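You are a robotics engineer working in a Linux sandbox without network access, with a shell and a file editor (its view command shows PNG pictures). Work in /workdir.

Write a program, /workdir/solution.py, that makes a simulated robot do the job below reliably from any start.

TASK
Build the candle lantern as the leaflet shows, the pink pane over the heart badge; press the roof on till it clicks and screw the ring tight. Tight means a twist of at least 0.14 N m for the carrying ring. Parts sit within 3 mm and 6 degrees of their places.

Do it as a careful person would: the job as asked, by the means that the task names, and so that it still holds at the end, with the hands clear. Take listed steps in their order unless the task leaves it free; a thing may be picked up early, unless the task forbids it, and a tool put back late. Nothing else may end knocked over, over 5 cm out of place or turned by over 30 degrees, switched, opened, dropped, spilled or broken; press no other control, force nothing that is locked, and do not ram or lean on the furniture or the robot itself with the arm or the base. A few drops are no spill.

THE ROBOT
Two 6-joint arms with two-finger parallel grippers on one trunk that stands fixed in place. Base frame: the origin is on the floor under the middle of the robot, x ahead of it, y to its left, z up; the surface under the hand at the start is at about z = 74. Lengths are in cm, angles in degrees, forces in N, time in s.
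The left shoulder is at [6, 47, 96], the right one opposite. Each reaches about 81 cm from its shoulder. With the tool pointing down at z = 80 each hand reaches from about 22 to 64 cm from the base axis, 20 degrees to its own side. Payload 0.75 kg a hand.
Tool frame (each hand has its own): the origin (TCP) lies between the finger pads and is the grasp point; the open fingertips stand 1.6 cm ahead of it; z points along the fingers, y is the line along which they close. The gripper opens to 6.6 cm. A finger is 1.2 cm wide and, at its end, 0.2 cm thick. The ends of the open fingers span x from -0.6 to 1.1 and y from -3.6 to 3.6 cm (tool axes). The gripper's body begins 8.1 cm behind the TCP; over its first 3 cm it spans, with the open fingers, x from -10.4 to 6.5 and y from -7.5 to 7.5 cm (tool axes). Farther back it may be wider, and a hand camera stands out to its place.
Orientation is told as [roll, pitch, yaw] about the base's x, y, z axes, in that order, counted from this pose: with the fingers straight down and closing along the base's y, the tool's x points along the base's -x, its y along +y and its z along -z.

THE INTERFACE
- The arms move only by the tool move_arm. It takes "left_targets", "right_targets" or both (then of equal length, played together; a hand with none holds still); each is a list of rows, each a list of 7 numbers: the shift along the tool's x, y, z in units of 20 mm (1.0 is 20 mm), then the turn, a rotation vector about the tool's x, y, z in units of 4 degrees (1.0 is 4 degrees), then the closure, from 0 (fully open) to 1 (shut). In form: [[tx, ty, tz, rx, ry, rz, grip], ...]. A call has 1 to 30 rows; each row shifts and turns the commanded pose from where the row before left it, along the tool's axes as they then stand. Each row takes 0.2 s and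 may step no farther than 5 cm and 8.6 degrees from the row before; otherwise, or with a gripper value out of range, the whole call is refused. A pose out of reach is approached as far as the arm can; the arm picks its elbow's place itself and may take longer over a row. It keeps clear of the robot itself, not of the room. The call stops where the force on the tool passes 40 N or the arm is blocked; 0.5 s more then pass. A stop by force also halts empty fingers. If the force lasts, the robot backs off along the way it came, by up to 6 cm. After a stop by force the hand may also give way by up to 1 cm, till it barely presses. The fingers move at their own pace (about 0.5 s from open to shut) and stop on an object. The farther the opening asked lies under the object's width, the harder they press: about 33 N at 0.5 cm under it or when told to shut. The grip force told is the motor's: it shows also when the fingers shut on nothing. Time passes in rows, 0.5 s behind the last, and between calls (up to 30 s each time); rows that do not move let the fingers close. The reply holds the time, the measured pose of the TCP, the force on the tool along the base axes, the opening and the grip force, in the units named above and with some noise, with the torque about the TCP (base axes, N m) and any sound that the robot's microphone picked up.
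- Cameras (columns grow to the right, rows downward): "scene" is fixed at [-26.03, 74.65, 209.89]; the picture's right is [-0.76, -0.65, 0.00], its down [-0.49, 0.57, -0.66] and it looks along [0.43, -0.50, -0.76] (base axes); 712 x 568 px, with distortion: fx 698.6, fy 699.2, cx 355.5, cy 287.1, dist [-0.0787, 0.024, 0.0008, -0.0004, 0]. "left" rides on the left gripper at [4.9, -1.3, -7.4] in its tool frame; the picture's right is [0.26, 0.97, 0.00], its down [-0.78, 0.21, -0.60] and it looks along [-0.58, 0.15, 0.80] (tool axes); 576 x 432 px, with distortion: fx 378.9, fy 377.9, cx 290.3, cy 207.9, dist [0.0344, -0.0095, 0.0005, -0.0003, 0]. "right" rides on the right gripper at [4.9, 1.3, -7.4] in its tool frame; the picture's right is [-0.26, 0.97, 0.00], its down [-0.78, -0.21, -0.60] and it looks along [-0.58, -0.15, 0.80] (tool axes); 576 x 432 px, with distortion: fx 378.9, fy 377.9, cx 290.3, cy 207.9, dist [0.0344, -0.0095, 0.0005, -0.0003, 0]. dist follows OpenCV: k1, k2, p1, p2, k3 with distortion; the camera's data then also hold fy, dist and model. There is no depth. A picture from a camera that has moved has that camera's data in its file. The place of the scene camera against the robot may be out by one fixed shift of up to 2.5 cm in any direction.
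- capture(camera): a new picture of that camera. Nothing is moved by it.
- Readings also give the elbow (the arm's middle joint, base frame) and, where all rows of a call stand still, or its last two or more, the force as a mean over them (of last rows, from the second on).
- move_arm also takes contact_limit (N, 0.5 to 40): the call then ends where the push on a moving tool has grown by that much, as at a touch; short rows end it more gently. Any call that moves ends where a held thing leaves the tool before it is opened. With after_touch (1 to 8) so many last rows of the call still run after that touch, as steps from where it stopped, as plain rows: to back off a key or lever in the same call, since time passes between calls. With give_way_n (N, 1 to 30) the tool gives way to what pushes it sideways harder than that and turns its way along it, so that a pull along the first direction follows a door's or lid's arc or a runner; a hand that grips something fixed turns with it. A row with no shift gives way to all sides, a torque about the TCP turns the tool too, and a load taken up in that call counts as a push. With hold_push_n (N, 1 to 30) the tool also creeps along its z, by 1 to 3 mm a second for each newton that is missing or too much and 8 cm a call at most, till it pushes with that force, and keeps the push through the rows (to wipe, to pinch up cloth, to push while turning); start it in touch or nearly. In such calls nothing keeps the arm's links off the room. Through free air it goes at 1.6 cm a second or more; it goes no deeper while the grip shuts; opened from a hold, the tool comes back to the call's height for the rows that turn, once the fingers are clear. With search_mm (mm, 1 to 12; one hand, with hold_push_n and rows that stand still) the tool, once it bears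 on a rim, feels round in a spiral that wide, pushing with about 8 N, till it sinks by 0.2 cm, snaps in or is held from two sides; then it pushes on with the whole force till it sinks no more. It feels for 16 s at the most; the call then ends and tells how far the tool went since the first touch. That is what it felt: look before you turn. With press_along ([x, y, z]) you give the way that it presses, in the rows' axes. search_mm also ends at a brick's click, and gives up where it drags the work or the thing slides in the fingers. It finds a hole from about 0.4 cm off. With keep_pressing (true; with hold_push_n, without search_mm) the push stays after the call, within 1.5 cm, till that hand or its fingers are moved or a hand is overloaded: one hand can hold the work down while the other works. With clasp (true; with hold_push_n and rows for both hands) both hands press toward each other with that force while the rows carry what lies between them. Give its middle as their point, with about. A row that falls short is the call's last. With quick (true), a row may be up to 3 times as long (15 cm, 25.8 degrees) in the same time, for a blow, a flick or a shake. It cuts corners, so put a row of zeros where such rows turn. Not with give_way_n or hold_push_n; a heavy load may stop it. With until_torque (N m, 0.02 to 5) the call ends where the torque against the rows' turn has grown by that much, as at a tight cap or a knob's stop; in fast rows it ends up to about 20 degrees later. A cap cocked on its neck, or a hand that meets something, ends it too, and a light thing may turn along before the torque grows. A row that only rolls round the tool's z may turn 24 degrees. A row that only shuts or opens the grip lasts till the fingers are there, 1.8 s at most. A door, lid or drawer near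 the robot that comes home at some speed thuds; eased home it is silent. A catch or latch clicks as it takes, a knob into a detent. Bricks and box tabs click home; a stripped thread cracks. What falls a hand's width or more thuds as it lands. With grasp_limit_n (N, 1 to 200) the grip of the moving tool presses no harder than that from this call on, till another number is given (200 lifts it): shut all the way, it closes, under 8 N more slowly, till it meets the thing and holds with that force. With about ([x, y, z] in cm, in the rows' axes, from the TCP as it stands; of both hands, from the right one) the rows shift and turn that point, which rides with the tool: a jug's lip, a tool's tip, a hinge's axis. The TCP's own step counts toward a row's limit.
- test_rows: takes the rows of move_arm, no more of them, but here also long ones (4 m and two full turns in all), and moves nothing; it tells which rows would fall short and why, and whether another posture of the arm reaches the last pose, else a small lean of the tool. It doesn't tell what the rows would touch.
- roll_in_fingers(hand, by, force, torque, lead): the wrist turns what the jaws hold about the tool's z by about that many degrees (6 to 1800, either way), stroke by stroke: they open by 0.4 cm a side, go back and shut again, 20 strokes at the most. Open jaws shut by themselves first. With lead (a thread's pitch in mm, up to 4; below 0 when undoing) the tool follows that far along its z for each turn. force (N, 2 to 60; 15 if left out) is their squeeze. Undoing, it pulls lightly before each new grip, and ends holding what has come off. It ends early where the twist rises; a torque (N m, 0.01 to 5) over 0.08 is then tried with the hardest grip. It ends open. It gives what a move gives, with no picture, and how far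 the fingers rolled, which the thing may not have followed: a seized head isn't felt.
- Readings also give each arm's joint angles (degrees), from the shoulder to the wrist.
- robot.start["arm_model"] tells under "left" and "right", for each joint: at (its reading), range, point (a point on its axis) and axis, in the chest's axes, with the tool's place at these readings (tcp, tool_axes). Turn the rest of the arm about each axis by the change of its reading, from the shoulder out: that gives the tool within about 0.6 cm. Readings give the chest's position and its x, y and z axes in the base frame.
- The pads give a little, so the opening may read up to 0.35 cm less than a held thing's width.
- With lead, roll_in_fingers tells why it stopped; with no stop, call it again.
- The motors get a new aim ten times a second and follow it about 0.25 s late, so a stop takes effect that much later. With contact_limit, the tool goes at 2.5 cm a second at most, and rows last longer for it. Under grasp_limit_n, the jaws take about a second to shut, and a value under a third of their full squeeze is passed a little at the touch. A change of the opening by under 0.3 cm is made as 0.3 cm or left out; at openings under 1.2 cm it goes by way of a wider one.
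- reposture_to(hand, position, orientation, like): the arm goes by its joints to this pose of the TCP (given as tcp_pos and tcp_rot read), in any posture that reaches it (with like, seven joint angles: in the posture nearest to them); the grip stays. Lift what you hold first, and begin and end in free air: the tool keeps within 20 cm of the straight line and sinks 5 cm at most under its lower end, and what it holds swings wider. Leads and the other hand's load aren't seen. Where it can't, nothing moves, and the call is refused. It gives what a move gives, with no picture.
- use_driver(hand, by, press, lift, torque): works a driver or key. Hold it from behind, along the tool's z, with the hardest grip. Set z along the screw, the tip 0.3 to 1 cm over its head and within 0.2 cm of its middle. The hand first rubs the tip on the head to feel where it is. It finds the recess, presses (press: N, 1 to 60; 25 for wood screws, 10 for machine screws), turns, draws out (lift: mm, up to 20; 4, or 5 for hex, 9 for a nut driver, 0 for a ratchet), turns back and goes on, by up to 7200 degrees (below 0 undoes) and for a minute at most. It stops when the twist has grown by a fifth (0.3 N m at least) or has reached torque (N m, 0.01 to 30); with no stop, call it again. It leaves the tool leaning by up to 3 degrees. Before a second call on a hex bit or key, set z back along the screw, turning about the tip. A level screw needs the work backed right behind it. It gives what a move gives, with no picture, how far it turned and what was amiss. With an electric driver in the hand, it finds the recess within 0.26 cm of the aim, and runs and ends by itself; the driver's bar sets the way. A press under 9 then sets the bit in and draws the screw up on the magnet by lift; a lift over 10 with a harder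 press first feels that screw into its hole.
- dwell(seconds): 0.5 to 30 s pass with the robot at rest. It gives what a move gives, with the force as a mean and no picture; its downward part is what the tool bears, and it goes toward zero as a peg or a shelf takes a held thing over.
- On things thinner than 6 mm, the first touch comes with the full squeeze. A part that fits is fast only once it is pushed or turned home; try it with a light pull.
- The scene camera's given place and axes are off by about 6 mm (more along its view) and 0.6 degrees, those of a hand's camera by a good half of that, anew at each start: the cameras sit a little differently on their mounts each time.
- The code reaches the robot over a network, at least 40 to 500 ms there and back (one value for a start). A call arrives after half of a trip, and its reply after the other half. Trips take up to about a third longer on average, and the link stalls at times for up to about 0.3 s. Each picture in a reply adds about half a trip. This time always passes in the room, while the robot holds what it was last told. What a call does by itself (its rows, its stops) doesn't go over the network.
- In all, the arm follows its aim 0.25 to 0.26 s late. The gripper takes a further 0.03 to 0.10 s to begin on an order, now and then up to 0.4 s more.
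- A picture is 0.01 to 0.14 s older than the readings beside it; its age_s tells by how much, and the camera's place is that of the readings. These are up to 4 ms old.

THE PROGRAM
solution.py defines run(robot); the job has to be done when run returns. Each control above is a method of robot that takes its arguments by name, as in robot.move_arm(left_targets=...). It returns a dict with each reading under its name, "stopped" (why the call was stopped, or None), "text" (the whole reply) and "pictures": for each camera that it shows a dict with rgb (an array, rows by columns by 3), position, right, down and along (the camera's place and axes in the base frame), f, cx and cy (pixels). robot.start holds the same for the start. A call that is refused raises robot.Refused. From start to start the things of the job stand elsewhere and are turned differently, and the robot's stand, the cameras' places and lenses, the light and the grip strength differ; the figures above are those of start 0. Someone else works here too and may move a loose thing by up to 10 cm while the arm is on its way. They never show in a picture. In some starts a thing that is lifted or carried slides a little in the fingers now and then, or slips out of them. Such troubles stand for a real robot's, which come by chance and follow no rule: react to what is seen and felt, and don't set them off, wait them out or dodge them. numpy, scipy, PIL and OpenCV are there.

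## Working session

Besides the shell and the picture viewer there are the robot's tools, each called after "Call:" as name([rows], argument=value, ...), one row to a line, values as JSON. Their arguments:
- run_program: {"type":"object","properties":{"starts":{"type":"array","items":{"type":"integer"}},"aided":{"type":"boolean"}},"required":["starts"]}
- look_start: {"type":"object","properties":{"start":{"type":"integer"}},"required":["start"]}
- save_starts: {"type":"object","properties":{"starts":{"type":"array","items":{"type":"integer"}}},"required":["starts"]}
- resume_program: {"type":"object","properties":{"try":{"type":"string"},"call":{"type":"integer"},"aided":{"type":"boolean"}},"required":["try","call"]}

Start 0 reads:
time_s: 0.0
left_tcp_pos: [29.87, 19.09, 109.1]
left_tcp_rot: [0.9, 0.8, -0.2]
left_contact_force: [-0.3, -0.6, 0.0]
left_torque: [0.0, 0.0, 0.01]
left_opening: 6.59
left_finger_force: 0.0
left_joint angles: [49.4, 2.6, 0.0, 80.9, 0.0, 97.7, 49.2]
left_elbow: [10.81, 41.39, 125.7]
right_tcp_pos: [33.43, -11.17, 99.82]
right_tcp_rot: [-0.9, 0.8, 0.3]
right_contact_force: [-0.5, 0.5, 1.3]
right_torque: [0.04, 0.0, 0.03]
right_opening: 6.59
right_finger_force: 0.1
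right_joint angles: [52.6, 19.6, 0.0, 75.2, 0.1, 86.5, 52.2]
right_elbow: [15.49, -34.6, 122.31]
chest position: [-0.01, -0.02, 96.01]
chest axes: [[1.0, 0.0, 0.0], [0.0, 1.0, 0.0], [0.0, 0.0, 1.0]]
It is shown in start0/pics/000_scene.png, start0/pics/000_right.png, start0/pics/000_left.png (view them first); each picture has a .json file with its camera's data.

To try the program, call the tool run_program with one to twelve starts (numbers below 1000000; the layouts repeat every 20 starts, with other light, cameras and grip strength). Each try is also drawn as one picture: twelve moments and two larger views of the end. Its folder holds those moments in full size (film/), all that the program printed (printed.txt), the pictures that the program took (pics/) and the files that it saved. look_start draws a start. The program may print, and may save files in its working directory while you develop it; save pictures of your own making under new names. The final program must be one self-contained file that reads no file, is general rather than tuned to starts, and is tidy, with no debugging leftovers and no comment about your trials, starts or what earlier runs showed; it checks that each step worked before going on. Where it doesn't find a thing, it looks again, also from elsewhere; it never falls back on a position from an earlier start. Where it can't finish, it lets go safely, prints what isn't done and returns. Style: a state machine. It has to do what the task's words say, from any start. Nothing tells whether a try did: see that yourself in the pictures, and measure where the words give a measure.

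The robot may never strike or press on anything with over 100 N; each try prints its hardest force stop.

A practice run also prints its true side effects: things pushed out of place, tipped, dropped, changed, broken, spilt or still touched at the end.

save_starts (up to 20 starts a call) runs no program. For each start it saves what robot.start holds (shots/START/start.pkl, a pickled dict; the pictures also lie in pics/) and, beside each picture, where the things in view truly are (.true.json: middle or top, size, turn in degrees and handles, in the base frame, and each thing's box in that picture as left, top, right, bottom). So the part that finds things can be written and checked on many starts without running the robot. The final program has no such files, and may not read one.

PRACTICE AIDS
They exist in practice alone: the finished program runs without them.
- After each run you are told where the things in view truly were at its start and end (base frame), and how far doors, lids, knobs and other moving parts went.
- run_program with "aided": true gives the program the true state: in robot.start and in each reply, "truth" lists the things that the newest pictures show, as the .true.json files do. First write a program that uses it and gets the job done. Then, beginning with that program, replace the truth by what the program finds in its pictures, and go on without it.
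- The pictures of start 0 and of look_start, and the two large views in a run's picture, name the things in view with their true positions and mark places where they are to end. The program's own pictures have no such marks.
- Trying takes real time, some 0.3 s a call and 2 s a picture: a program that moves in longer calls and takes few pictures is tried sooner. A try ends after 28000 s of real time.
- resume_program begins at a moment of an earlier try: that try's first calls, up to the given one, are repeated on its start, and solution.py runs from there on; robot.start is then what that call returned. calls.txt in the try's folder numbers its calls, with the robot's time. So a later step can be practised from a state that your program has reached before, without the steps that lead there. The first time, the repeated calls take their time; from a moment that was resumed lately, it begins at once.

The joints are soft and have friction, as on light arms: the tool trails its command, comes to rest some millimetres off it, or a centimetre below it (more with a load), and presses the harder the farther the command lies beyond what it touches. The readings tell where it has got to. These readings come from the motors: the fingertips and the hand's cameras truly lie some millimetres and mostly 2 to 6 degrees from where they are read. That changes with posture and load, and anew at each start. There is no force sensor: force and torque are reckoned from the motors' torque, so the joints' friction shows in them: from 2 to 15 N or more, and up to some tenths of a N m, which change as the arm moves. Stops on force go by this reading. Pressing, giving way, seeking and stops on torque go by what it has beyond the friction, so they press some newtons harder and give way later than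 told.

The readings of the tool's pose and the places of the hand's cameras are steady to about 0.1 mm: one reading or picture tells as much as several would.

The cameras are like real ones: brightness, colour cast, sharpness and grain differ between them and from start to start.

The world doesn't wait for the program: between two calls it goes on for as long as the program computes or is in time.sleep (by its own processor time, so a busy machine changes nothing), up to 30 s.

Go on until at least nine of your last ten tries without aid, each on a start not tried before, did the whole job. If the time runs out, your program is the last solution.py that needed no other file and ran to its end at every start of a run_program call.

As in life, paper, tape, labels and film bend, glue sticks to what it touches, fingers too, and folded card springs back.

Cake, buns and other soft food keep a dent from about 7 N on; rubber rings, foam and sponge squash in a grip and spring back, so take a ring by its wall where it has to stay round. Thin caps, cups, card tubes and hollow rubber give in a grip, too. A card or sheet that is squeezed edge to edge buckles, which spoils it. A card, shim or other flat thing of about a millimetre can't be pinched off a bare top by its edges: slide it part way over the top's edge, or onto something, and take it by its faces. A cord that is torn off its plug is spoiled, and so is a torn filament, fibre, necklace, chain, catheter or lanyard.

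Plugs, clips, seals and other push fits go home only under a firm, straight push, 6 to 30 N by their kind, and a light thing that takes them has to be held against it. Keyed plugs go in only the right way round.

```bash
cd /workdir; ls -laR . | head -50; for f in start0/pics/*.json; do echo $f; cat $f; echo; done; nproc; free -g; python3 -c "import cv2, scipy, numpy; print(cv2.__version__, scipy.__version__, numpy.__version__)"; pip list 2>/dev/null
```

```text
.:
total 16
drwxr-xr-x  4 agent agent 4096 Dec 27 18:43 .
drwxr-xr-x 22 root  root  4096 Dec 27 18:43 ..
drwxr-xr-x  2 agent agent 4096 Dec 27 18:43 pics
drwxr-xr-x  3 agent agent 4096 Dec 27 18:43 start0

./pics:
total 8
drwxr-xr-x 2 agent agent 4096 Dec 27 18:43 .
drwxr-xr-x 4 agent agent 4096 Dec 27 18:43 ..

./start0:
total 12
drwxr-xr-x 3 agent agent 4096 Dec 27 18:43 .
drwxr-xr-x 4 agent agent 4096 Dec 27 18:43 ..
drwxr-xr-x 2 agent agent 4096 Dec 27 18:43 pics

./start0/pics:
total 1256
drwxr-xr-x 2 agent agent   4096 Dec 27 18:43 .
drwxr-xr-x 3 agent agent   4096 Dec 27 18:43 ..
-rw-r--r-- 1 agent agent    274 Jan  1  1970 000_left.json
-rw-r--r-- 1 agent agent 344855 Jan  1  1970 000_left.png
-rw-r--r-- 1 agent agent    276 Jan  1  1970 000_right.json
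-rw-r--r-- 1 agent agent 299959 Jan  1  1970 000_right.png
-rw-r--r-- 1 agent agent    275 Jan  1  1970 000_scene.json
-rw-r--r-- 1 agent agent 613221 Jan  1  1970 000_scene.png
start0/pics/000_left.json
{"position": [25.07, 17.73, 116.51], "right": [-0.2533, 0.9672, 0.0185], "down": [0.785, 0.1942, 0.5883], "along": [0.5653, 0.1635, -0.8085], "f": 378.9, "cx": 290.3, "cy": 207.9, "fy": 377.9, "dist": [0.0344, -0.0095, 0.0005, -0.0003, 0], "model": "radial", "age_s": 0.032}
start0/pics/000_right.json
{"position": [28.58, -9.65, 107.16], "right": [0.2508, 0.9678, -0.0197], "down": [0.7853, -0.1915, 0.5887], "along": [0.566, -0.1631, -0.8081], "f": 378.9, "cx": 290.3, "cy": 207.9, "fy": 377.9, "dist": [0.0344, -0.0095, 0.0005, -0.0003, 0], "model": "radial", "age_s": 0.045}
start0/pics/000_scene.json
{"position": [-26.03, 74.65, 209.89], "right": [-0.7574, -0.6529, 0.0], "down": [-0.493, 0.5719, -0.6556], "along": [0.4281, -0.4966, -0.7551], "f": 698.6, "cx": 355.5, "cy": 287.1, "fy": 699.2, "dist": [-0.0787, 0.024, 0.0008, -0.0004, 0], "model": "radial", "age_s": 0.033}
2
               total        used        free      shared  buff/cache   available
Mem:               3           0           3           0           0           3
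Swap:              0           0           0
4.12.0 1.16.1 2.3.5
```

View /workdir/start0/pics/000_scene.png

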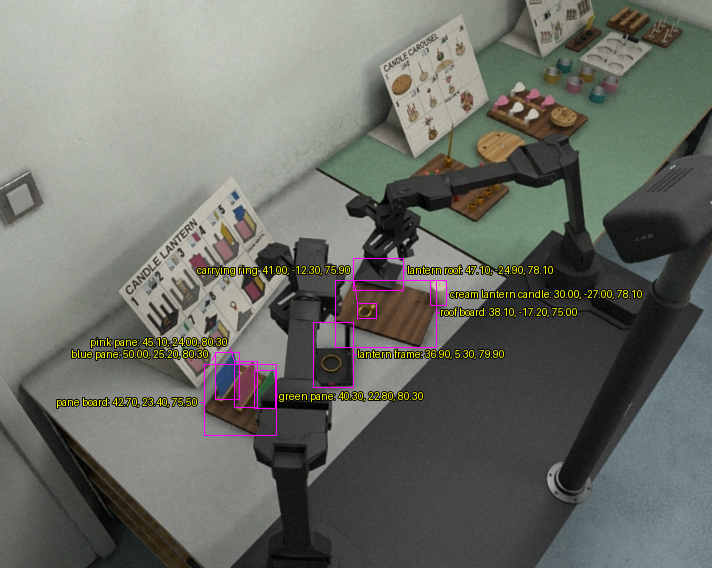

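View /workdir/start0/pics/000_right.png

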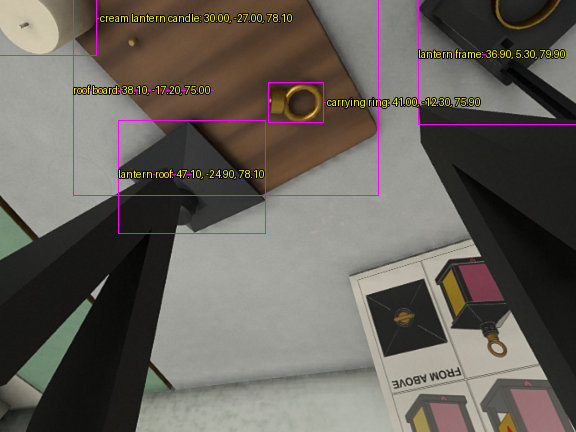

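View /workdir/start0/pics/000_left.png

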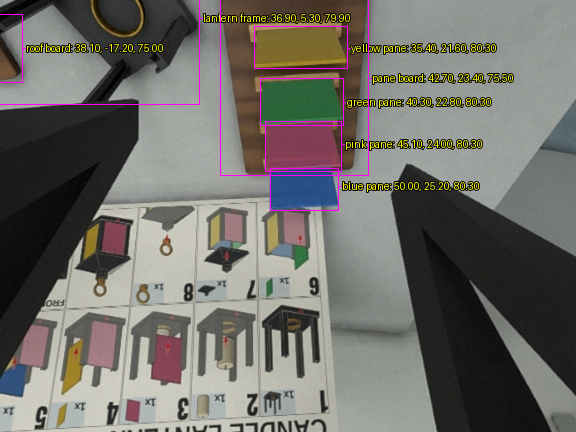

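Call:
save_starts(starts=[0,1,2,3,4,5,6,7,8,9,10,11,12,13,14,15,16,17,18,19])

```text
shots/0: start.pkl, pics/000_scene.true.json, pics/000_right.true.json, pics/000_left.true.json
shots/1: start.pkl, pics/000_scene.true.json, pics/000_right.true.json, pics/000_left.true.json
shots/2: start.pkl, pics/000_scene.true.json, pics/000_right.true.json, pics/000_left.true.json
shots/3: start.pkl, pics/000_scene.true.json, pics/000_right.true.json, pics/000_left.true.json
shots/4: start.pkl, pics/000_scene.true.json, pics/000_right.true.json, pics/000_left.true.json
shots/5: start.pkl, pics/000_scene.true.json, pics/000_right.true.json, pics/000_left.true.json
shots/6: start.pkl, pics/000_scene.true.json, pics/000_right.true.json, pics/000_left.true.json
shots/7: start.pkl, pics/000_scene.true.json, pics/000_right.true.json, pics/000_left.true.json
shots/8: start.pkl, pics/000_scene.true.json, pics/000_right.true.json, pics/000_left.true.json
shots/9: start.pkl, pics/000_scene.true.json, pics/000_right.true.json, pics/000_left.true.json
shots/10: start.pkl, pics/000_scene.true.json, pics/000_right.true.json, pics/000_left.true.json
shots/11: start.pkl, pics/000_scene.true.json, pics/000_right.true.json, pics/000_left.true.json
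shots/12: start.pkl, pics/000_scene.true.json, pics/000_right.true.json, pics/000_left.true.json
shots/13: start.pkl, pics/000_scene.true.json, pics/000_right.true.json, pics/000_left.true.json
shots/14: start.pkl, pics/000_scene.true.json, pics/000_right.true.json, pics/000_left.true.json
shots/15: start.pkl, pics/000_scene.true.json, pics/000_right.true.json, pics/000_left.true.json
shots/16: start.pkl, pics/000_scene.true.json, pics/000_right.true.json, pics/000_left.true.json
shots/17: start.pkl, pics/000_scene.true.json, pics/000_right.true.json, pics/000_left.true.json
shots/18: start.pkl, pics/000_scene.true.json, pics/000_right.true.json, pics/000_left.true.json
shots/19: start.pkl, pics/000_scene.true.json, pics/000_right.true.json, pics/000_left.true.json
```

```bash
cd /workdir; ls -R shots | head -40; ls pics | head; cat shots/0/*.true.json shots/0/pics/*.true.json 2>/dev/null | head -150
```

```text
shots:
0
1
10
11
12
13
14
15
16
17
18
19
2
3
4
5
6
7
8
9

shots/0:
pics
start.pkl

shots/0/pics:
000_left.json
000_left.png
000_left.true.json
000_right.json
000_right.png
000_right.true.json
000_scene.json
000_scene.png
000_scene.true.json

shots/1:
pics
start.pkl
{"time_s": 0.0, "things": [{"name": "lantern frame", "centre": [36.9, 5.3, 79.9], "size": [10.0, 10.2, 11.8], "yaw": -138.0, "tilt": 0, "foot_top_z": [74.0, 85.8], "box": [-14, -21, 199, 104]}, {"name": "cream lantern candle", "centre": [30.0, -27.0, 78.1], "size": [3.8, 3.8, 5.8], "yaw": -127.0, "tilt": 0, "foot_top_z": [75.2, 81.0]}, {"name": "pink pane", "centre": [45.1, 24.0, 80.3], "size": [7.3, 0.3, 10.0], "yaw": -76.0, "tilt": 0, "foot_top_z": [75.3, 85.3], "box": [265, 121, 341, 171]}, {"name": "yellow pane", "centre": [35.4, 21.6, 80.3], "size": [7.3, 0.3, 10.0], "yaw": -76.0, "tilt": 0, "foot_top_z":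 [75.3, 85.3], "box": [254, 26, 347, 68]}, {"name": "blue pane", "centre": [50.0, 25.2, 80.3], "size": [7.3, 0.3, 10.0], "yaw": -76.0, "tilt": 0, "foot_top_z": [75.3, 85.3], "box": [270, 168, 338, 210]}, {"name": "green pane", "centre": [40.3, 22.8, 80.3], "size": [7.3, 0.3, 10.0], "yaw": -76.0, "tilt": 0, "foot_top_z": [75.3, 85.3], "box": [260, 78, 343, 125]}, {"name": "lantern roof", "centre": [47.1, -24.9, 78.1], "size": [10.6, 10.6, 6.3], "yaw": -158.0, "tilt": 11, "foot_top_z": [73.9, 82.2]}, {"name": "carrying ring", "centre": [41.0, -12.3, 75.9], "size": [3.8, 2.0, 4.7], "yaw": 157.0, "tilt": 102, "foot_top_z": [74.4, 77.4]}, {"name": "roof board", "centre": [38.1, -17.2, 75.0], "size": [16.8, 22.4, 2.1], "yaw": -71.0, "tilt": 0, "foot_top_z": [74.0, 76.1], "box": [-14, 14, 22, 82]}, {"name": "pane board", "centre": [42.7, 23.4, 75.5], "size": [14.0, 20.8, 3.0], "yaw": -76.0, "tilt": 0, "foot_top_z": [74.0, 77.0], "box": [220, -14, 368, 175]}]}{"time_s": 0.0, "things": [{"name": "lantern frame", "centre": [36.9, 5.3, 79.9], "size": [10.0, 10.2, 11.8], "yaw": -138.0, "tilt": 0, "foot_top_z": [74.0, 85.8], "box": [418, -21, 594, 124]}, {"name": "cream lantern candle", "centre": [30.0, -27.0, 78.1], "size": [3.8, 3.8, 5.8], "yaw": -127.0, "tilt": 0, "foot_top_z": [75.2, 81.0], "box": [-6, -21, 96, 55]}, {"name": "pink pane", "centre": [45.1, 24.0, 80.3], "size": [7.3, 0.3, 10.0], "yaw": -76.0, "tilt": 0, "foot_top_z": [75.3, 85.3]}, {"name": "yellow pane", "centre": [35.4, 21.6, 80.3], "size": [7.3, 0.3, 10.0], "yaw": -76.0, "tilt": 0, "foot_top_z": [75.3, 85.3]}, {"name": "blue pane", "centre": [50.0, 25.2, 80.3], "size": [7.3, 0.3, 10.0], "yaw": -76.0, "tilt": 0, "foot_top_z": [75.3, 85.3]}, {"name": "green pane", "centre": [40.3, 22.8, 80.3], "size": [7.3, 0.3, 10.0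], "yaw": -76.0, "tilt": 0, "foot_top_z": [75.3, 85.3]}, {"name": "lantern roof", "centre": [47.1, -24.9, 78.1], "size": [10.6, 10.6, 6.3], "yaw": -158.0, "tilt": 11, "foot_top_z": [73.9, 82.2], "box": [118, 120, 265, 233]}, {"name": "carrying ring", "centre": [41.0, -12.3, 75.9], "size": [3.8, 2.0, 4.7], "yaw": 157.0, "tilt": 102, "foot_top_z": [74.4, 77.4], "box": [268, 82, 323, 122]}, {"name": "roof board", "centre": [38.1, -17.2, 75.0], "size": [16.8, 22.4, 2.1], "yaw": -71.0, "tilt": 0, "foot_top_z": [74.0, 76.1], "box": [73, -20, 378, 195]}, {"name": "pane board", "centre": [42.7, 23.4, 75.5], "size": [14.0, 20.8, 3.0], "yaw": -76.0, "tilt": 0, "foot_top_z": [74.0, 77.0]}]}{"time_s": 0.0, "things": [{"name": "lantern frame", "centre": [36.9, 5.3, 79.9], "size": [10.0, 10.2, 11.8], "yaw": -138.0, "tilt": 0, "foot_top_z": [74.0, 85.8], "box": [313, 322, 353, 387]}, {"name": "cream lantern candle", "centre": [30.0, -27.0, 78.1], "size": [3.8, 3.8, 5.8], "yaw": -127.0, "tilt": 0, "foot_top_z": [75.2, 81.0], "box": [430, 280, 446, 305]}, {"name": "pink pane", "centre": [45.1, 24.0, 80.3], "size": [7.3, 0.3, 10.0], "yaw": -76.0, "tilt": 0, "foot_top_z": [75.3, 85.3], "box": [234, 361, 257, 407]}, {"name": "yellow pane", "centre": [35.4, 21.6, 80.3], "size": [7.3, 0.3, 10.0], "yaw": -76.0, "tilt": 0, "foot_top_z": [75.3, 85.3]}, {"name": "blue pane", "centre": [50.0, 25.2, 80.3], "size": [7.3, 0.3, 10.0], "yaw": -76.0, "tilt": 0, "foot_top_z": [75.3, 85.3], "box": [215, 352, 239, 399]}, {"name": "green pane", "centre": [40.3, 22.8, 80.3], "size": [7.3, 0.3, 10.0], "yaw": -76.0, "tilt": 0, "foot_top_z": [75.3, 85.3], "box": [254, 370, 275, 408]}, {"name": "lantern roof", "centre": [47.1, -24.9, 78.1], "size": [10.6, 10.6, 6.3], "yaw": -158.0, "tilt": 11, "foot_top_z": [73.9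, 82.2], "box": [353, 258, 403, 290]}, {"name": "carrying ring", "centre": [41.0, -12.3, 75.9], "size": [3.8, 2.0, 4.7], "yaw": 157.0, "tilt": 102, "foot_top_z": [74.4, 77.4], "box": [357, 303, 376, 318]}, {"name": "roof board", "centre": [38.1, -17.2, 75.0], "size": [16.8, 22.4, 2.1], "yaw": -71.0, "tilt": 0, "foot_top_z": [74.0, 76.1], "box": [335, 280, 436, 347]}, {"name": "pane board", "centre": [42.7, 23.4, 75.5], "size": [14.0, 20.8, 3.0], "yaw": -76.0, "tilt": 0, "foot_top_z": [74.0, 77.0], "box": [204, 364, 276, 435]}]}
```

```bash
cd /workdir; cat > t1.py <<'E'
import json,pickle
for s in range(20):
    t=json.load(open(f'shots/{s}/pics/000_scene.true.json'))
    st=pickle.load(open(f'shots/{s}/start.pkl','rb'))
    print('---',s, st['left_tcp_pos'],st['right_tcp_pos'], st['chest position'] if 'chest position' in st else '', st['pictures']['scene']['position'])
    for th in t['things']:
        print('  ',th['name'],th['centre'],th['size'],th['yaw'],th['tilt'],th['foot_top_z'],{k:v for k,v in th.items() if k not in('name','centre','size','yaw','tilt','foot_top_z','box')})
st=pickle.load(open(f'shots/0/start.pkl','rb'))
for k,v in st.items():
    if k!='pictures': print(k,':',v)
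for k,v in st['pictures'].items(): print(k,{a:(b if a!='rgb' else b.shape) for a,b in v.items()})
E
python3 t1.py > t1.txt; head -130 t1.txt
```

```text
--- 0 [29.87, 19.09, 109.1] [33.43, -11.17, 99.82] [-0.01, -0.02, 96.01] [-26.03  74.65 209.89]
   lantern frame [36.9, 5.3, 79.9] [10.0, 10.2, 11.8] -138.0 0 [74.0, 85.8] {}
   cream lantern candle [30.0, -27.0, 78.1] [3.8, 3.8, 5.8] -127.0 0 [75.2, 81.0] {}
   pink pane [45.1, 24.0, 80.3] [7.3, 0.3, 10.0] -76.0 0 [75.3, 85.3] {}
   yellow pane [35.4, 21.6, 80.3] [7.3, 0.3, 10.0] -76.0 0 [75.3, 85.3] {}
   blue pane [50.0, 25.2, 80.3] [7.3, 0.3, 10.0] -76.0 0 [75.3, 85.3] {}
   green pane [40.3, 22.8, 80.3] [7.3, 0.3, 10.0] -76.0 0 [75.3, 85.3] {}
   lantern roof [47.1, -24.9, 78.1] [10.6, 10.6, 6.3] -158.0 11 [73.9, 82.2] {}
   carrying ring [41.0, -12.3, 75.9] [3.8, 2.0, 4.7] 157.0 102 [74.4, 77.4] {}
   roof board [38.1, -17.2, 75.0] [16.8, 22.4, 2.1] -71.0 0 [74.0, 76.1] {}
   pane board [42.7, 23.4, 75.5] [14.0, 20.8, 3.0] -76.0 0 [74.0, 77.0] {}
--- 1 [32.05, 14.98, 102.73] [31.79, -15.51, 106.43] [0.0, 0.01, 95.99] [  0.3   92.83 205.34]
   lantern frame [48.7, -4.4, 79.9] [10.0, 10.2, 11.8] 151.0 0 [74.0, 85.8] {}
   cream lantern candle [37.6, -21.7, 78.1] [3.8, 3.8, 5.8] 81.0 0 [75.2, 80.9] {}
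   pink pane [50.3, 23.9, 80.3] [7.3, 0.3, 10.0] -77.0 0 [75.3, 85.3] {}
   yellow pane [40.5, 21.7, 80.3] [7.3, 0.3, 10.0] -77.0 0 [75.3, 85.3] {}
   blue pane [55.1, 25.1, 80.3] [7.3, 0.3, 10.0] -77.0 0 [75.3, 85.3] {}
   green pane [45.4, 22.8, 80.3] [7.3, 0.3, 10.0] -77.0 0 [75.3, 85.3] {}
   lantern roof [51.9, -28.6, 78.3] [10.6, 10.6, 6.3] -128.0 0 [75.2, 81.5] {}
   carrying ring [35.2, -32.5, 75.0] [3.8, 2.0, 4.7] -126.0 92 [73.2, 76.7] {}
   pane board [47.8, 23.4, 75.5] [14.0, 20.8, 3.0] -77.0 0 [74.0, 77.0] {}
   roof board [44.6, -24.1, 75.0] [16.8, 22.4, 2.1] -102.0 0 [74.0, 76.1] {}
--- 2 [26.67, 11.48, 107.47] [26.9, -10.67, 107.56] [0.0, 0.0, 96.0] [ 24.55  55.93 141.08]
   lantern frame [31.9, -0.7, 79.9] [10.0, 10.2, 11.8] 95.0 0 [74.0, 85.8] {}
   cream lantern candle [43.6, -14.6, 75.9] [3.8, 3.8, 5.8] -162.0 90 [73.7, 78.1] {}
   pink pane [38.8, 15.9, 80.3] [7.3, 0.3, 10.0] -104.0 0 [75.3, 85.3] {}
   yellow pane [29.1, 18.3, 80.3] [7.3, 0.3, 10.0] -104.0 0 [75.3, 85.3] {}
   blue pane [43.6, 14.6, 80.3] [7.3, 0.3, 10.0] -104.0 0 [75.3, 85.3] {}
   green pane [33.9, 17.1, 80.3] [7.3, 0.3, 10.0] -104.0 0 [75.3, 85.3] {}
   lantern roof [46.1, -39.0, 78.1] [10.6, 10.6, 6.3] -122.0 8 [73.9, 82.3] {}
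   carrying ring [29.2, -28.5, 75.9] [3.8, 2.0, 4.7] -82.0 102 [74.4, 77.4] {}
   pane board [36.4, 16.5, 75.5] [14.0, 20.8, 3.0] -104.0 0 [74.0, 77.0] {}
   roof board [38.6, -30.7, 75.0] [16.8, 22.4, 2.1] -73.0 0 [74.0, 76.1] {}
--- 3 [34.82, 27.25, 106.72] [34.25, -8.0, 96.69] [0.01, -0.0, 96.01] [ 44.5   80.62 134.39]
   lantern frame [50.2, 7.9, 79.9] [10.0, 10.2, 11.8] 130.0 0 [74.0, 85.8] {}
   cream lantern candle [34.9, -9.2, 78.1] [3.8, 3.8, 5.8] -16.0 0 [75.2, 80.9] {}
   pink pane [41.5, 30.3, 80.3] [7.3, 0.3, 10.0] -59.0 0 [75.3, 85.3] {}
   yellow pane [33.0, 25.1, 80.3] [7.3, 0.3, 10.0] -59.0 0 [75.3, 85.3] {}
   blue pane [45.8, 32.9, 80.3] [7.3, 0.3, 10.0] -59.0 0 [75.3, 85.3] {}
   green pane [37.3, 27.7, 80.3] [7.3, 0.3, 10.0] -59.0 0 [75.3, 85.3] {}
   lantern roof [50.3, -18.7, 78.3] [10.6, 10.6, 6.3] 81.0 0 [75.2, 81.5] {}
   carrying ring [46.4, -8.7, 75.3] [3.8, 2.0, 4.7] 174.0 122 [73.2, 77.4] {}
   roof board [39.3, -16.9, 75.0] [16.8, 22.4, 2.1] -101.0 0 [74.0, 76.1] {}
   pane board [39.4, 29.0, 75.5] [14.0, 20.8, 3.0] -59.0 0 [74.0, 77.0] {}
--- 4 [35.08, 22.79, 103.35] [28.04, -6.83, 104.51] [0.01, -0.02, 96.01] [ 16.31 -42.54 156.75]
   lantern frame [46.5, 1.0, 79.9] [10.0, 10.2, 11.8] 162.0 0 [74.0, 85.8] {}
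   cream lantern candle [30.2, -17.0, 78.1] [3.8, 3.8, 5.8] 145.0 0 [75.2, 80.9] {}
   pink pane [51.4, 19.0, 80.3] [7.3, 0.3, 10.0] -93.0 0 [75.3, 85.3] {}
   yellow pane [41.5, 19.5, 80.3] [7.3, 0.3, 10.0] -93.0 0 [75.3, 85.3] {}
   blue pane [56.4, 18.8, 80.3] [7.3, 0.3, 10.0] -93.0 0 [75.3, 85.3] {}
   green pane [46.4, 19.3, 80.3] [7.3, 0.3, 10.0] -93.0 0 [75.3, 85.3] {}
   lantern roof [49.2, -13.4, 77.9] [10.6, 10.6, 6.3] -3.0 7 [73.9, 82.0] {}
   carrying ring [32.3, -34.0, 75.0] [3.8, 2.0, 4.7] -114.0 90 [73.2, 76.8] {}
   pane board [48.9, 19.1, 75.5] [14.0, 20.8, 3.0] -93.0 0 [74.0, 77.0] {}
   roof board [39.8, -23.1, 75.0] [16.8, 22.4, 2.1] -84.0 0 [74.0, 76.1] {}
--- 5 [32.19, 14.54, 100.86] [27.51, -8.66, 96.79] [-0.01, -0.01, 96.0] [ -3.4   72.51 168.  ]
   lantern frame [54.6, -2.2, 79.9] [10.0, 10.2, 11.8] -50.0 0 [74.0, 85.8] {}
   cream lantern candle [40.4, -16.3, 78.1] [3.8, 3.8, 5.8] 54.0 0 [75.2, 80.9] {}
   pink pane [41.4, 22.4, 80.3] [7.3, 0.3, 10.0] -110.0 0 [75.3, 85.3] {}
   yellow pane [32.0, 25.7, 80.3] [7.3, 0.3, 10.0] -110.0 0 [75.3, 85.3] {}
   blue pane [46.1, 20.7, 80.3] [7.3, 0.3, 10.0] -110.0 0 [75.3, 85.3] {}
   green pane [36.7, 24.0, 80.3] [7.3, 0.3, 10.0] -110.0 0 [75.3, 85.3] {}
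   lantern roof [50.7, -30.2, 78.3] [10.6, 10.6, 6.3] -142.0 0 [75.2, 81.5] {}
   carrying ring [35.6, -30.0, 75.6] [3.8, 2.0, 4.7] -163.0 75 [73.7, 77.4] {}
   pane board [39.1, 23.2, 75.5] [14.0, 20.8, 3.0] -110.0 0 [74.0, 77.0] {}
   roof board [45.1, -24.0, 75.0] [16.8, 22.4, 2.1] -105.0 0 [74.0, 76.1] {}
--- 6 [32.51, 13.95, 100.78] [27.75, -7.88, 106.32] [-0.0, 0.0, 95.99] [ 25.21  65.35 135.17]
   lantern frame [45.8, -1.4, 79.9] [10.0, 10.2, 11.8] 99.0 0 [74.0, 85.8] {}
   cream lantern candle [35.3, -33.4, 75.9] [3.8, 3.8, 5.8] 0.0 90 [73.7, 78.2] {}
   pink pane [42.6, 21.5, 80.3] [7.3, 0.3, 10.0] -114.0 0 [75.3, 85.3] {}
   yellow pane [33.5, 25.7, 80.3] [7.3, 0.3, 10.0] -114.0 0 [75.3, 85.3] {}
   blue pane [47.1, 19.5, 80.3] [7.3, 0.3, 10.0] -114.0 0 [75.3, 85.3] {}
   green pane [38.0, 23.6, 80.3] [7.3, 0.3, 10.0] -114.0 0 [75.3, 85.3] {}
   lantern roof [53.6, -26.8, 78.0] [10.6, 10.6, 6.3] 148.0 8 [73.9, 82.0] {}
   carrying ring [42.5, -15.1, 75.9] [3.8, 2.0, 4.7] 31.0 102 [74.4, 77.4] {}
   pane board [40.3, 22.6, 75.5] [14.0, 20.8, 3.0] -114.0 0 [74.0, 77.0] {}
   roof board [43.7, -19.5, 75.0] [16.8, 22.4, 2.1] -89.0 0 [74.0, 76.1] {}
--- 7 [32.03, 15.02, 105.86] [34.24, -8.19, 96.77] [0.01, -0.01, 95.99] [ 10.22 -64.42 183.83]
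   lantern frame [48.1, -3.7, 79.9] [10.0, 10.2, 11.8] -42.0 0 [74.0, 85.8] {}
   cream lantern candle [35.2, -34.0, 76.9] [3.8, 3.8, 5.8] 122.0 0 [74.0, 79.8] {}
   pink pane [47.0, 27.0, 80.3] [7.3, 0.3, 10.0] -100.0 0 [75.3, 85.3] {}
   yellow pane [37.2, 28.8, 80.3] [7.3, 0.3, 10.0] -100.0 0 [75.3, 85.3] {}
   blue pane [51.9, 26.1, 80.3] [7.3, 0.3, 10.0] -100.0 0 [75.3, 85.3] {}
   green pane [42.1, 27.9, 80.3] [7.3, 0.3, 10.0] -100.0 0 [75.3, 85.3] {}
   lantern roof [53.1, -22.5, 78.3] [10.6, 10.6, 6.3] -50.0 0 [75.2, 81.5] {}
   carrying ring [31.5, -20.7, 75.3] [3.8, 2.0, 4.7] -96.0 122 [73.2, 77.4] {}
   roof board [43.8, -24.3, 75.0] [16.8, 22.4, 2.1] -95.0 0 [74.0, 76.1] {}
   pane board [44.5, 27.4, 75.5] [14.0, 20.8, 3.0] -100.0 0 [74.0, 77.0] {}
   lantern leaflet [75.2, -8.1, 87.3] [42.0, 19.3, 26.5] -90.0 0 [74.0, 100.5] {}
--- 8 [36.64, 20.04, 99.24] [32.48, -13.66, 101.62] [0.0, -0.0, 96.0] [  7.5  127.46 170.09]
   lantern frame [38.9, -0.8, 79.9] [10.0, 10.2, 11.8] -31.0 0 [74.0, 85.8] {}
   cream lantern candle [28.8, -9.2, 75.9] [3.8, 3.8, 5.8] -174.0 90 [73.3, 78.4] {}
   pink pane [43.7, 20.6, 80.3] [7.3, 0.3, 10.0] -73.0 0 [75.3, 85.3] {}
   yellow pane [34.1, 17.7, 80.3] [7.3, 0.3, 10.0] -73.0 0 [75.3, 85.3] {}
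   blue pane [48.5, 22.0, 80.3] [7.3, 0.3, 10.0] -73.0 0 [75.3, 85.3] {}
   green pane [38.9, 19.1, 80.3] [7.3, 0.3, 10.0] -73.0 0 [75.3, 85.3] {}
   lantern roof [41.8, -20.7, 78.3] [10.6, 10.6, 6.3] -52.0 0 [75.2, 81.5] {}
   carrying ring [20.0, -24.9, 75.0] [3.8, 2.0, 4.7] -173.0 88 [73.2, 76.9] {}
   pane board [41.3, 19.8, 75.5] [14.0, 20.8, 3.0] -73.0 0 [74.0, 77.0] {}
   roof board [32.1, -23.4, 75.0] [16.8, 22.4, 2.1] -79.0 0 [74.0, 76.1] {}
   lantern leaflet [68.3, -3.8, 87.3] [42.0, 19.3, 26.5] -98.0 0 [74.0, 100.5] {}
--- 9 [32.66, 13.46, 99.96] [39.01, -14.71, 96.77] [-0.0, 0.01, 96.0] [ 20.53  55.42 131.24]
   lantern frame [51.6, -2.8, 79.9] [10.0, 10.2, 11.8] -9.0 0 [74.0, 85.8] {}
   cream lantern candle [32.3, -19.1, 75.9] [3.8, 3.8, 5.8] 75.0 90 [73.7, 78.1] {}
   pink pane [47.5, 19.2, 80.3] [7.3, 0.3, 10.0] -91.0 0 [75.3, 85.3] {}
   yellow pane [37.5, 19.4, 80.3] [7.3, 0.3, 10.0] -91.0 0 [75.3, 85.3] {}
   blue pane [52.5, 19.1, 80.3] [7.3, 0.3, 10.0] -91.0 0 [75.3, 85.3] {}
   green pane [42.5, 19.3, 80.3] [7.3, 0.3, 10.0] -91.0 0 [75.3, 85.3] {}
   lantern roof [50.1, -24.2, 78.3] [10.6, 10.6, 6.3] 58.0 0 [75.2, 81.5] {}
   carrying ring [42.4, -36.8, 75.4] [3.8, 2.0, 4.7] 48.0 121 [72.8, 77.9] {}
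   roof board [48.7, -26.7, 75.0] [16.8, 22.4, 2.1] -82.0 0 [74.0, 76.1] {}
   pane board [45.0, 19.3, 75.5] [14.0, 20.8, 3.0] -91.0 0 [74.0, 77.0] {}
--- 10 [27.2, 9.99, 106.36] [30.84, -17.24, 105.16] [-0.01, -0.0, 96.0] [-22.03  79.8  199.43]
   lantern frame [54.6, -10.5, 79.9] [10.0, 10.2, 11.8] -32.0 0 [74.0, 85.8] {}
   cream lantern candle [30.9, -42.2, 75.9] [3.8, 3.8, 5.8] 145.0 90 [73.7, 78.1] {}
   pink pane [49.6, 13.1, 80.3] [7.3, 0.3, 10.0] -108.0 0 [75.3, 85.3] {}
   yellow pane [40.1, 16.2, 80.3] [7.3, 0.3, 10.0] -108.0 0 [75.3, 85.3] {}
   blue pane [54.4, 11.6, 80.3] [7.3, 0.3, 10.0] -108.0 0 [75.3, 85.3] {}
   green pane [44.8, 14.6, 80.3] [7.3, 0.3, 10.0] -108.0 0 [75.3, 85.3] {}
   lantern roof [56.6, -39.1, 78.3] [10.6, 10.6, 6.3] 171.0 0 [75.2, 81.5] {}
   carrying ring [41.3, -36.6, 76.0] [3.8, 2.0, 4.7] -173.0 97 [74.2, 77.8] {}
   pane board [47.2, 13.9, 75.5] [14.0, 20.8, 3.0] -108.0 0 [74.0, 77.0] {}
   roof board [47.3, -33.2, 75.0] [16.8, 22.4, 2.1] -110.0 0 [74.0, 76.1] {}
--- 11 [42.31, 36.66, 101.14] [28.66, -2.99, 105.92] [-0.02, 0.0, 95.99] [ 19.21 101.52 152.39]
   lantern frame [43.6, 3.3, 79.9] [10.0, 10.2, 11.8] 10.0 0 [74.0, 85.8] {}
   cream lantern candle [33.7, -19.0, 78.1] [3.8, 3.8, 5.8] -91.0 0 [75.2, 80.9] {}
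   pink pane [45.6, 32.4, 80.3] [7.3, 0.3, 10.0] -77.0 0 [75.3, 85.3] {}
   yellow pane [35.8, 30.1, 80.3] [7.3, 0.3, 10.0] -77.0 0 [75.3, 85.3] {}
   blue pane [50.4, 33.5, 80.3] [7.3, 0.3, 10.0] -77.0 0 [75.3, 85.3] {}
   green pane [40.7, 31.3, 80.3] [7.3, 0.3, 10.0] -77.0 0 [75.3, 85.3] {}
```

```bash
cd /workdir; tail -n +131 t1.txt
```

```text
   lantern roof [50.9, -15.6, 78.3] [10.6, 10.6, 6.3] 57.0 0 [75.2, 81.5] {}
   carrying ring [44.9, -25.0, 75.7] [3.8, 2.0, 4.7] -20.0 110 [73.9, 77.4] {}
   pane board [43.1, 31.8, 75.5] [14.0, 20.8, 3.0] -77.0 0 [74.0, 77.0] {}
   roof board [43.8, -16.1, 75.0] [16.8, 22.4, 2.1] -110.0 0 [74.0, 76.1] {}
--- 12 [35.39, 22.12, 99.32] [27.28, -9.57, 106.36] [-0.02, -0.01, 96.0] [-14.55  40.18 139.34]
   lantern frame [34.0, 0.6, 79.9] [10.0, 10.2, 11.8] -107.0 0 [74.0, 85.8] {}
   cream lantern candle [50.3, -26.6, 76.9] [3.8, 3.8, 5.8] 53.0 0 [74.0, 79.8] {}
   pink pane [42.5, 21.3, 80.3] [7.3, 0.3, 10.0] -92.0 0 [75.3, 85.3] {}
   yellow pane [32.5, 21.6, 80.3] [7.3, 0.3, 10.0] -92.0 0 [75.3, 85.3] {}
   blue pane [47.5, 21.2, 80.3] [7.3, 0.3, 10.0] -92.0 0 [75.3, 85.3] {}
   green pane [37.5, 21.5, 80.3] [7.3, 0.3, 10.0] -92.0 0 [75.3, 85.3] {}
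   lantern roof [31.8, -22.5, 78.3] [10.6, 10.6, 6.3] -108.0 0 [75.2, 81.5] {}
   carrying ring [44.1, -38.4, 75.1] [3.8, 2.0, 4.7] 49.0 113 [72.9, 77.2] {}
   pane board [40.0, 21.4, 75.5] [14.0, 20.8, 3.0] -92.0 0 [74.0, 77.0] {}
   roof board [37.0, -29.1, 75.0] [16.8, 22.4, 2.1] -77.0 0 [74.0, 76.1] {}
--- 13 [32.68, 13.64, 100.6] [32.67, -13.44, 102.31] [0.01, 0.01, 95.99] [  2.69  71.   167.18]
   lantern frame [47.7, 2.7, 79.9] [10.0, 10.2, 11.8] 82.0 0 [74.0, 85.8] {}
   cream lantern candle [44.4, -12.3, 78.1] [3.8, 3.8, 5.8] 131.0 0 [75.2, 80.9] {}
   pink pane [47.7, 20.9, 80.3] [7.3, 0.3, 10.0] -104.0 0 [75.3, 85.3] {}
   yellow pane [38.0, 23.3, 80.3] [7.3, 0.3, 10.0] -104.0 0 [75.3, 85.3] {}
   blue pane [52.6, 19.7, 80.3] [7.3, 0.3, 10.0] -104.0 0 [75.3, 85.3] {}
   green pane [42.9, 22.1, 80.3] [7.3, 0.3, 10.0] -104.0 0 [75.3, 85.3] {}
   lantern roof [46.1, -29.1, 78.2] [10.6, 10.6, 6.3] 102.0 12 [73.9, 82.5] {}
   carrying ring [53.3, -9.2, 75.3] [3.8, 2.0, 4.7] -28.0 83 [74.0, 76.6] {}
   pane board [45.3, 21.5, 75.5] [14.0, 20.8, 3.0] -104.0 0 [74.0, 77.0] {}
   roof board [43.6, -19.9, 75.0] [16.8, 22.4, 2.1] -82.0 0 [74.0, 76.1] {}
--- 14 [31.56, 16.0, 106.66] [33.07, -12.24, 102.68] [0.0, 0.02, 96.01] [ 16.57  62.62 131.33]
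   lantern frame [45.4, 2.6, 79.9] [10.0, 10.2, 11.8] 31.0 0 [74.0, 85.8] {}
   cream lantern candle [47.3, -8.6, 75.9] [3.8, 3.8, 5.8] 177.0 90 [73.4, 78.4] {}
   pink pane [46.9, 23.4, 80.3] [7.3, 0.3, 10.0] -116.0 0 [75.3, 85.3] {}
   yellow pane [38.0, 27.8, 80.3] [7.3, 0.3, 10.0] -116.0 0 [75.3, 85.3] {}
   blue pane [51.4, 21.2, 80.3] [7.3, 0.3, 10.0] -116.0 0 [75.3, 85.3] {}
   green pane [42.4, 25.6, 80.3] [7.3, 0.3, 10.0] -116.0 0 [75.3, 85.3] {}
   lantern roof [45.5, -27.5, 78.2] [10.6, 10.6, 6.3] 173.0 7 [74.2, 82.3] {}
   carrying ring [52.1, -18.5, 74.7] [3.8, 2.0, 4.7] -124.0 102 [73.2, 76.2] {}
   roof board [38.1, -22.2, 75.0] [16.8, 22.4, 2.1] -96.0 0 [74.0, 76.1] {}
   pane board [44.7, 24.5, 75.5] [14.0, 20.8, 3.0] -116.0 0 [74.0, 77.0] {}
   lantern leaflet [69.4, 4.7, 87.3] [42.0, 19.3, 26.5] -92.0 0 [74.0, 100.5] {}
--- 15 [30.6, 17.86, 107.09] [32.83, -12.96, 100.87] [-0.0, -0.01, 96.0] [ 23.74  38.49 159.07]
   lantern frame [46.7, -0.4, 79.9] [10.0, 10.2, 11.8] 132.0 0 [74.0, 85.8] {}
   cream lantern candle [46.3, -40.2, 75.9] [3.8, 3.8, 5.8] -169.0 90 [73.3, 78.4] {}
   pink pane [45.8, 21.9, 80.3] [7.3, 0.3, 10.0] -55.0 0 [75.3, 85.3] {}
   yellow pane [37.5, 16.2, 80.3] [7.3, 0.3, 10.0] -55.0 0 [75.3, 85.3] {}
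   blue pane [49.9, 24.7, 80.3] [7.3, 0.3, 10.0] -55.0 0 [75.3, 85.3] {}
   green pane [41.7, 19.0, 80.3] [7.3, 0.3, 10.0] -55.0 0 [75.3, 85.3] {}
   lantern roof [43.2, -23.5, 78.3] [10.6, 10.6, 6.3] -46.0 0 [75.2, 81.5] {}
   carrying ring [27.3, -18.8, 75.3] [3.8, 2.0, 4.7] -12.0 83 [73.9, 76.7] {}
   roof board [37.5, -27.1, 75.0] [16.8, 22.4, 2.1] -80.0 0 [74.0, 76.1] {}
   pane board [43.7, 20.5, 75.5] [14.0, 20.8, 3.0] -55.0 0 [74.0, 77.0] {}
   lantern leaflet [70.4, -8.3, 87.3] [42.0, 19.3, 26.5] -92.0 0 [74.0, 100.5] {}
--- 16 [30.4, 18.13, 109.64] [27.89, -7.36, 104.25] [-0.0, -0.0, 95.99] [ 29.78 -57.48 149.75]
   lantern frame [45.4, 2.9, 79.9] [10.0, 10.2, 11.8] 161.0 0 [74.0, 85.8] {}
   cream lantern candle [40.9, -9.4, 75.9] [3.8, 3.8, 5.8] -24.0 90 [73.2, 78.6] {}
   pink pane [47.2, 24.7, 80.3] [7.3, 0.3, 10.0] -57.0 0 [75.3, 85.3] {}
   yellow pane [38.8, 19.3, 80.3] [7.3, 0.3, 10.0] -57.0 0 [75.3, 85.3] {}
   blue pane [51.4, 27.3, 80.3] [7.3, 0.3, 10.0] -57.0 0 [75.3, 85.3] {}
   green pane [43.0, 22.0, 80.3] [7.3, 0.3, 10.0] -57.0 0 [75.3, 85.3] {}
   lantern roof [50.0, -29.2, 78.3] [10.6, 10.6, 6.3] 111.0 0 [75.2, 81.5] {}
   carrying ring [31.7, -31.7, 74.7] [3.8, 2.0, 4.7] 53.0 102 [73.1, 76.3] {}
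   roof board [42.4, -24.7, 75.0] [16.8, 22.4, 2.1] -111.0 0 [74.0, 76.1] {}
   pane board [45.1, 23.3, 75.5] [14.0, 20.8, 3.0] -57.0 0 [74.0, 77.0] {}
--- 17 [31.4, 16.28, 108.2] [32.79, -13.02, 99.27] [-0.01, 0.01, 95.99] [ 26.89  64.71 137.64]
   lantern frame [38.5, 0.9, 79.9] [10.0, 10.2, 11.8] -110.0 0 [74.0, 85.8] {}
   cream lantern candle [36.0, -16.5, 78.1] [3.8, 3.8, 5.8] -107.0 0 [75.2, 80.9] {}
   pink pane [37.8, 24.0, 80.3] [7.3, 0.3, 10.0] -66.0 0 [75.3, 85.3] {}
   yellow pane [28.7, 20.0, 80.3] [7.3, 0.3, 10.0] -66.0 0 [75.3, 85.3] {}
   blue pane [42.4, 26.0, 80.3] [7.3, 0.3, 10.0] -66.0 0 [75.3, 85.3] {}
   green pane [33.2, 22.0, 80.3] [7.3, 0.3, 10.0] -66.0 0 [75.3, 85.3] {}
   lantern roof [47.7, -29.7, 78.3] [10.6, 10.6, 6.3] -64.0 9 [74.3, 82.2] {}
   carrying ring [46.9, -13.8, 75.3] [3.8, 2.0, 4.7] 122.0 122 [72.9, 77.8] {}
   roof board [41.3, -21.9, 75.0] [16.8, 22.4, 2.1] -107.0 0 [74.0, 76.1] {}
   pane board [35.5, 23.0, 75.5] [14.0, 20.8, 3.0] -66.0 0 [74.0, 77.0] {}
--- 18 [34.88, 5.31, 101.09] [33.42, -25.13, 106.0] [0.02, -0.01, 96.0] [-18.56  44.51 171.63]
   lantern frame [42.9, -11.3, 79.9] [10.0, 10.2, 11.8] 14.0 0 [74.0, 85.8] {}
   cream lantern candle [31.2, -20.8, 75.9] [3.8, 3.8, 5.8] 10.0 90 [73.6, 78.2] {}
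   pink pane [38.4, 5.7, 80.3] [7.3, 0.3, 10.0] -82.0 0 [75.3, 85.3] {}
   yellow pane [28.5, 4.4, 80.3] [7.3, 0.3, 10.0] -82.0 0 [75.3, 85.3] {}
   blue pane [43.4, 6.4, 80.3] [7.3, 0.3, 10.0] -82.0 0 [75.3, 85.3] {}
   green pane [33.5, 5.1, 80.3] [7.3, 0.3, 10.0] -82.0 0 [75.3, 85.3] {}
   lantern roof [38.7, -34.2, 78.5] [10.6, 10.6, 6.3] 158.0 1 [75.2, 81.7] {}
   carrying ring [54.1, -32.2, 74.7] [3.8, 2.0, 4.7] -14.0 102 [73.2, 76.2] {}
   pane board [36.0, 5.4, 75.5] [14.0, 20.8, 3.0] -82.0 0 [74.0, 77.0] {}
   roof board [40.7, -32.0, 75.0] [16.8, 22.4, 2.1] -88.0 0 [74.0, 76.1] {}
   lantern leaflet [71.4, 1.3, 87.3] [42.0, 19.3, 26.5] -72.0 0 [74.0, 100.5] {}
--- 19 [32.97, 12.87, 102.73] [26.4, -11.74, 106.36] [0.01, 0.01, 96.0] [ 23.09  75.74 109.33]
   lantern frame [40.9, -2.3, 79.9] [10.0, 10.2, 11.8] 24.0 0 [74.0, 85.8] {}
   cream lantern candle [26.3, -25.2, 78.1] [3.8, 3.8, 5.8] -111.0 0 [75.2, 80.9] {}
   pink pane [36.9, 20.9, 80.3] [7.3, 0.3, 10.0] -79.0 0 [75.3, 85.3] {}
   yellow pane [27.1, 19.0, 80.3] [7.3, 0.3, 10.0] -79.0 0 [75.3, 85.3] {}
   blue pane [41.9, 21.8, 80.3] [7.3, 0.3, 10.0] -79.0 0 [75.3, 85.3] {}
   green pane [32.0, 20.0, 80.3] [7.3, 0.3, 10.0] -79.0 0 [75.3, 85.3] {}
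   lantern roof [37.9, -30.2, 78.3] [10.6, 10.6, 6.3] -38.0 0 [75.2, 81.5] {}
   carrying ring [24.3, -16.4, 74.7] [3.8, 2.0, 4.7] 161.0 102 [73.2, 76.2] {}
   pane board [34.5, 20.4, 75.5] [14.0, 20.8, 3.0] -79.0 0 [74.0, 77.0] {}
   roof board [35.7, -27.5, 75.0] [16.8, 22.4, 2.1] -89.0 0 [74.0, 76.1] {}
   lantern leaflet [68.2, 3.6, 87.3] [42.0, 19.3, 26.5] -104.0 0 [74.0, 100.5] {}
stopped : None
text : time_s: 0.0
left_tcp_pos: [29.87, 19.09, 109.1]
left_tcp_rot: [0.9, 0.8, -0.2]
left_contact_force: [-0.3, -0.6, 0.0]
left_torque: [0.0, 0.0, 0.01]
left_opening: 6.59
left_finger_force: 0.0
left_joint angles: [49.4, 2.6, 0.0, 80.9, 0.0, 97.7, 49.2]
left_elbow: [10.81, 41.39, 125.7]
right_tcp_pos: [33.43, -11.17, 99.82]
right_tcp_rot: [-0.9, 0.8, 0.3]
right_contact_force: [-0.5, 0.5, 1.3]
right_torque: [0.04, 0.0, 0.03]
right_opening: 6.59
right_finger_force: 0.1
right_joint angles: [52.6, 19.6, 0.0, 75.2, 0.1, 86.5, 52.2]
right_elbow: [15.49, -34.6, 122.31]
chest position: [-0.01, -0.02, 96.01]
chest axes: [[1.0, 0.0, 0.0], [0.0, 1.0, 0.0], [0.0, 0.0, 1.0]]
time_s : 0.0
left_tcp_pos : [29.87, 19.09, 109.1]
left_tcp_rot : [0.9, 0.8, -0.2]
left_contact_force : [-0.3, -0.6, 0.0]
left_torque : [0.0, 0.0, 0.01]
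left_opening : 6.59
left_finger_force : 0.0
left_joint angles : [49.4, 2.6, 0.0, 80.9, 0.0, 97.7, 49.2]
left_elbow : [10.81, 41.39, 125.7]
right_tcp_pos : [33.43, -11.17, 99.82]
right_tcp_rot : [-0.9, 0.8, 0.3]
right_contact_force : [-0.5, 0.5, 1.3]
right_torque : [0.04, 0.0, 0.03]
right_opening : 6.59
right_finger_force : 0.1
right_joint angles : [52.6, 19.6, 0.0, 75.2, 0.1, 86.5, 52.2]
right_elbow : [15.49, -34.6, 122.31]
chest position : [-0.01, -0.02, 96.01]
chest axes : [[1.0, 0.0, 0.0], [0.0, 1.0, 0.0], [0.0, 0.0, 1.0]]
arm_model : {'left': {'at': [49.44, 2.64, 0.0, 80.88, 0.05, 97.66, 49.23], 'range': [[-175.0, 175.0], [-104.0, 70.0], [0.0, 0.0], [2.0, 178.0], [-175.0, 175.0], [-105.0, 126.0], [-175.0, 175.0]], 'point': [[6.0, 47.0, -4.8], [6.0, 47.0, 0.0], [6.0, 47.0, 0.0], [10.77, 41.43, 29.69], [23.69, 26.33, 31.95], [30.15, 18.79, 33.08], [30.0, 18.94, 22.61]], 'axis': [[0.0, 0.0, -1.0], [0.7597, 0.6503, 0.0], [0.0, 0.0, 0.0], [0.7597, 0.6503, 0.0], [-0.6461, 0.7549, -0.1129], [0.7598, 0.6502, -0.0008], [0.014, -0.0151, 0.9998]], 'slides': [False, False, False, False, False, False, False], 'tcp': [29.88, 19.09, 13.11], 'tool_axes': [[-0.9999, 0.0029, 0.0133], [0.0031, 0.9999, 0.0151], [-0.0132, 0.0151, -0.9998]]}, 'right': {'at': [52.57, 19.57, 0.0, 75.19, 0.05, 86.48, 52.23], 'range': [[-175.0, 175.0], [-104.0, 70.0], [0.0, 0.0], [2.0, 178.0], [-175.0, 175.0], [-105.0, 126.0], [-175.0, 175.0]], 'point': [[6.0, -47.0, -4.81], [6.0, -47.0, 0.0], [6.0, -47.0, 0.0], [15.52, -34.57, 26.27], [27.63, -18.74, 24.61], [33.69, -10.82, 23.79], [33.54, -11.0, 13.31]], 'axis': [[0.0, 0.0, 1.0], [-0.7941, 0.6078, 0.0], [0.0, 0.0, 0.0], [-0.7941, 0.6078, 0.0], [0.6057, 0.7914, -0.0829], [-0.7941, 0.6078, 0.0009], [-0.0138, -0.0166, -0.9998]], 'slides': [False, False, False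, False, False, False, False], 'tcp': [33.42, -11.16, 3.82], 'tool_axes': [[-0.9999, -0.005, 0.0131], [-0.0052, 0.9999, -0.0166], [-0.013, -0.0166, -0.9998]]}}
scene {'position': array([-26.03,  74.65, 209.89]), 'right': array([-0.7574, -0.6529,  0.    ]), 'down': array([-0.493 ,  0.5719, -0.6556]), 'along': array([ 0.4281, -0.4966, -0.7551]), 'f': 698.6, 'cx': 355.5, 'cy': 287.1, 'fy': 699.2, 'dist': array([-0.0787,  0.024 ,  0.0008, -0.0004,  0.    ]), 'model': 'radial', 'age_s': 0.033, 'rgb': (568, 712, 3)}
right {'position': array([ 28.58,  -9.65, 107.16]), 'right': array([ 0.2508,  0.9678, -0.0197]), 'down': array([ 0.7853, -0.1915,  0.5887]), 'along': array([ 0.566 , -0.1631, -0.8081]), 'f': 378.9, 'cx': 290.3, 'cy': 207.9, 'fy': 377.9, 'dist': array([ 0.0344, -0.0095,  0.0005, -0.0003,  0.    ]), 'model': 'radial', 'age_s': 0.045, 'rgb': (432, 576, 3)}
left {'position': array([ 25.07,  17.73, 116.51]), 'right': array([-0.2533,  0.9672,  0.0185]), 'down': array([0.785 , 0.1942, 0.5883]), 'along': array([ 0.5653,  0.1635, -0.8085]), 'f': 378.9, 'cx': 290.3, 'cy': 207.9, 'fy': 377.9, 'dist': array([ 0.0344, -0.0095,  0.0005, -0.0003,  0.    ]), 'model': 'radial', 'age_s': 0.032, 'rgb': (432, 576, 3)}
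```

```bash
cd /workdir; mkdir -p v; cat > mont.py <<'E'
import cv2,numpy as np,sys
def mont(files,cols,out,scale=1.0,labels=None):
    ims=[cv2.imread(f) if isinstance(f,str) else f for f in files]
    ims=[cv2.resize(i,None,fx=scale,fy=scale,interpolation=cv2.INTER_AREA if scale<1 else cv2.INTER_CUBIC) for i in ims]
    h=max(i.shape[0] for i in ims);w=max(i.shape[1] for i in ims)
    rows=(len(ims)+cols-1)//cols
    M=np.zeros((rows*h,cols*w,3),np.uint8)
    for k,i in enumerate(ims):
        r,c=divmod(k,cols); M[r*h:r*h+i.shape[0],c*w:c*w+i.shape[1]]=i
        if labels: cv2.putText(M,str(labels[k]),(c*w+5,r*h+18),0,0.55,(0,255,255),2)
    cv2.imwrite(out,M)
E
python3 -c "
from mont import *
mont([f'shots/{s}/pics/000_scene.png' for s in (1,2,3,4,5,6)],3,'v/a.png',labels=(1,2,3,4,5,6))
mont([f'shots/{s}/pics/000_left.png' for s in range(1,10)],3,'v/b.png',labels=range(1,10))
mont([f'shots/{s}/pics/000_right.png' for s in range(1,10)],3,'v/c.png',labels=range(1,10))
"
```

```text
(no output)
```

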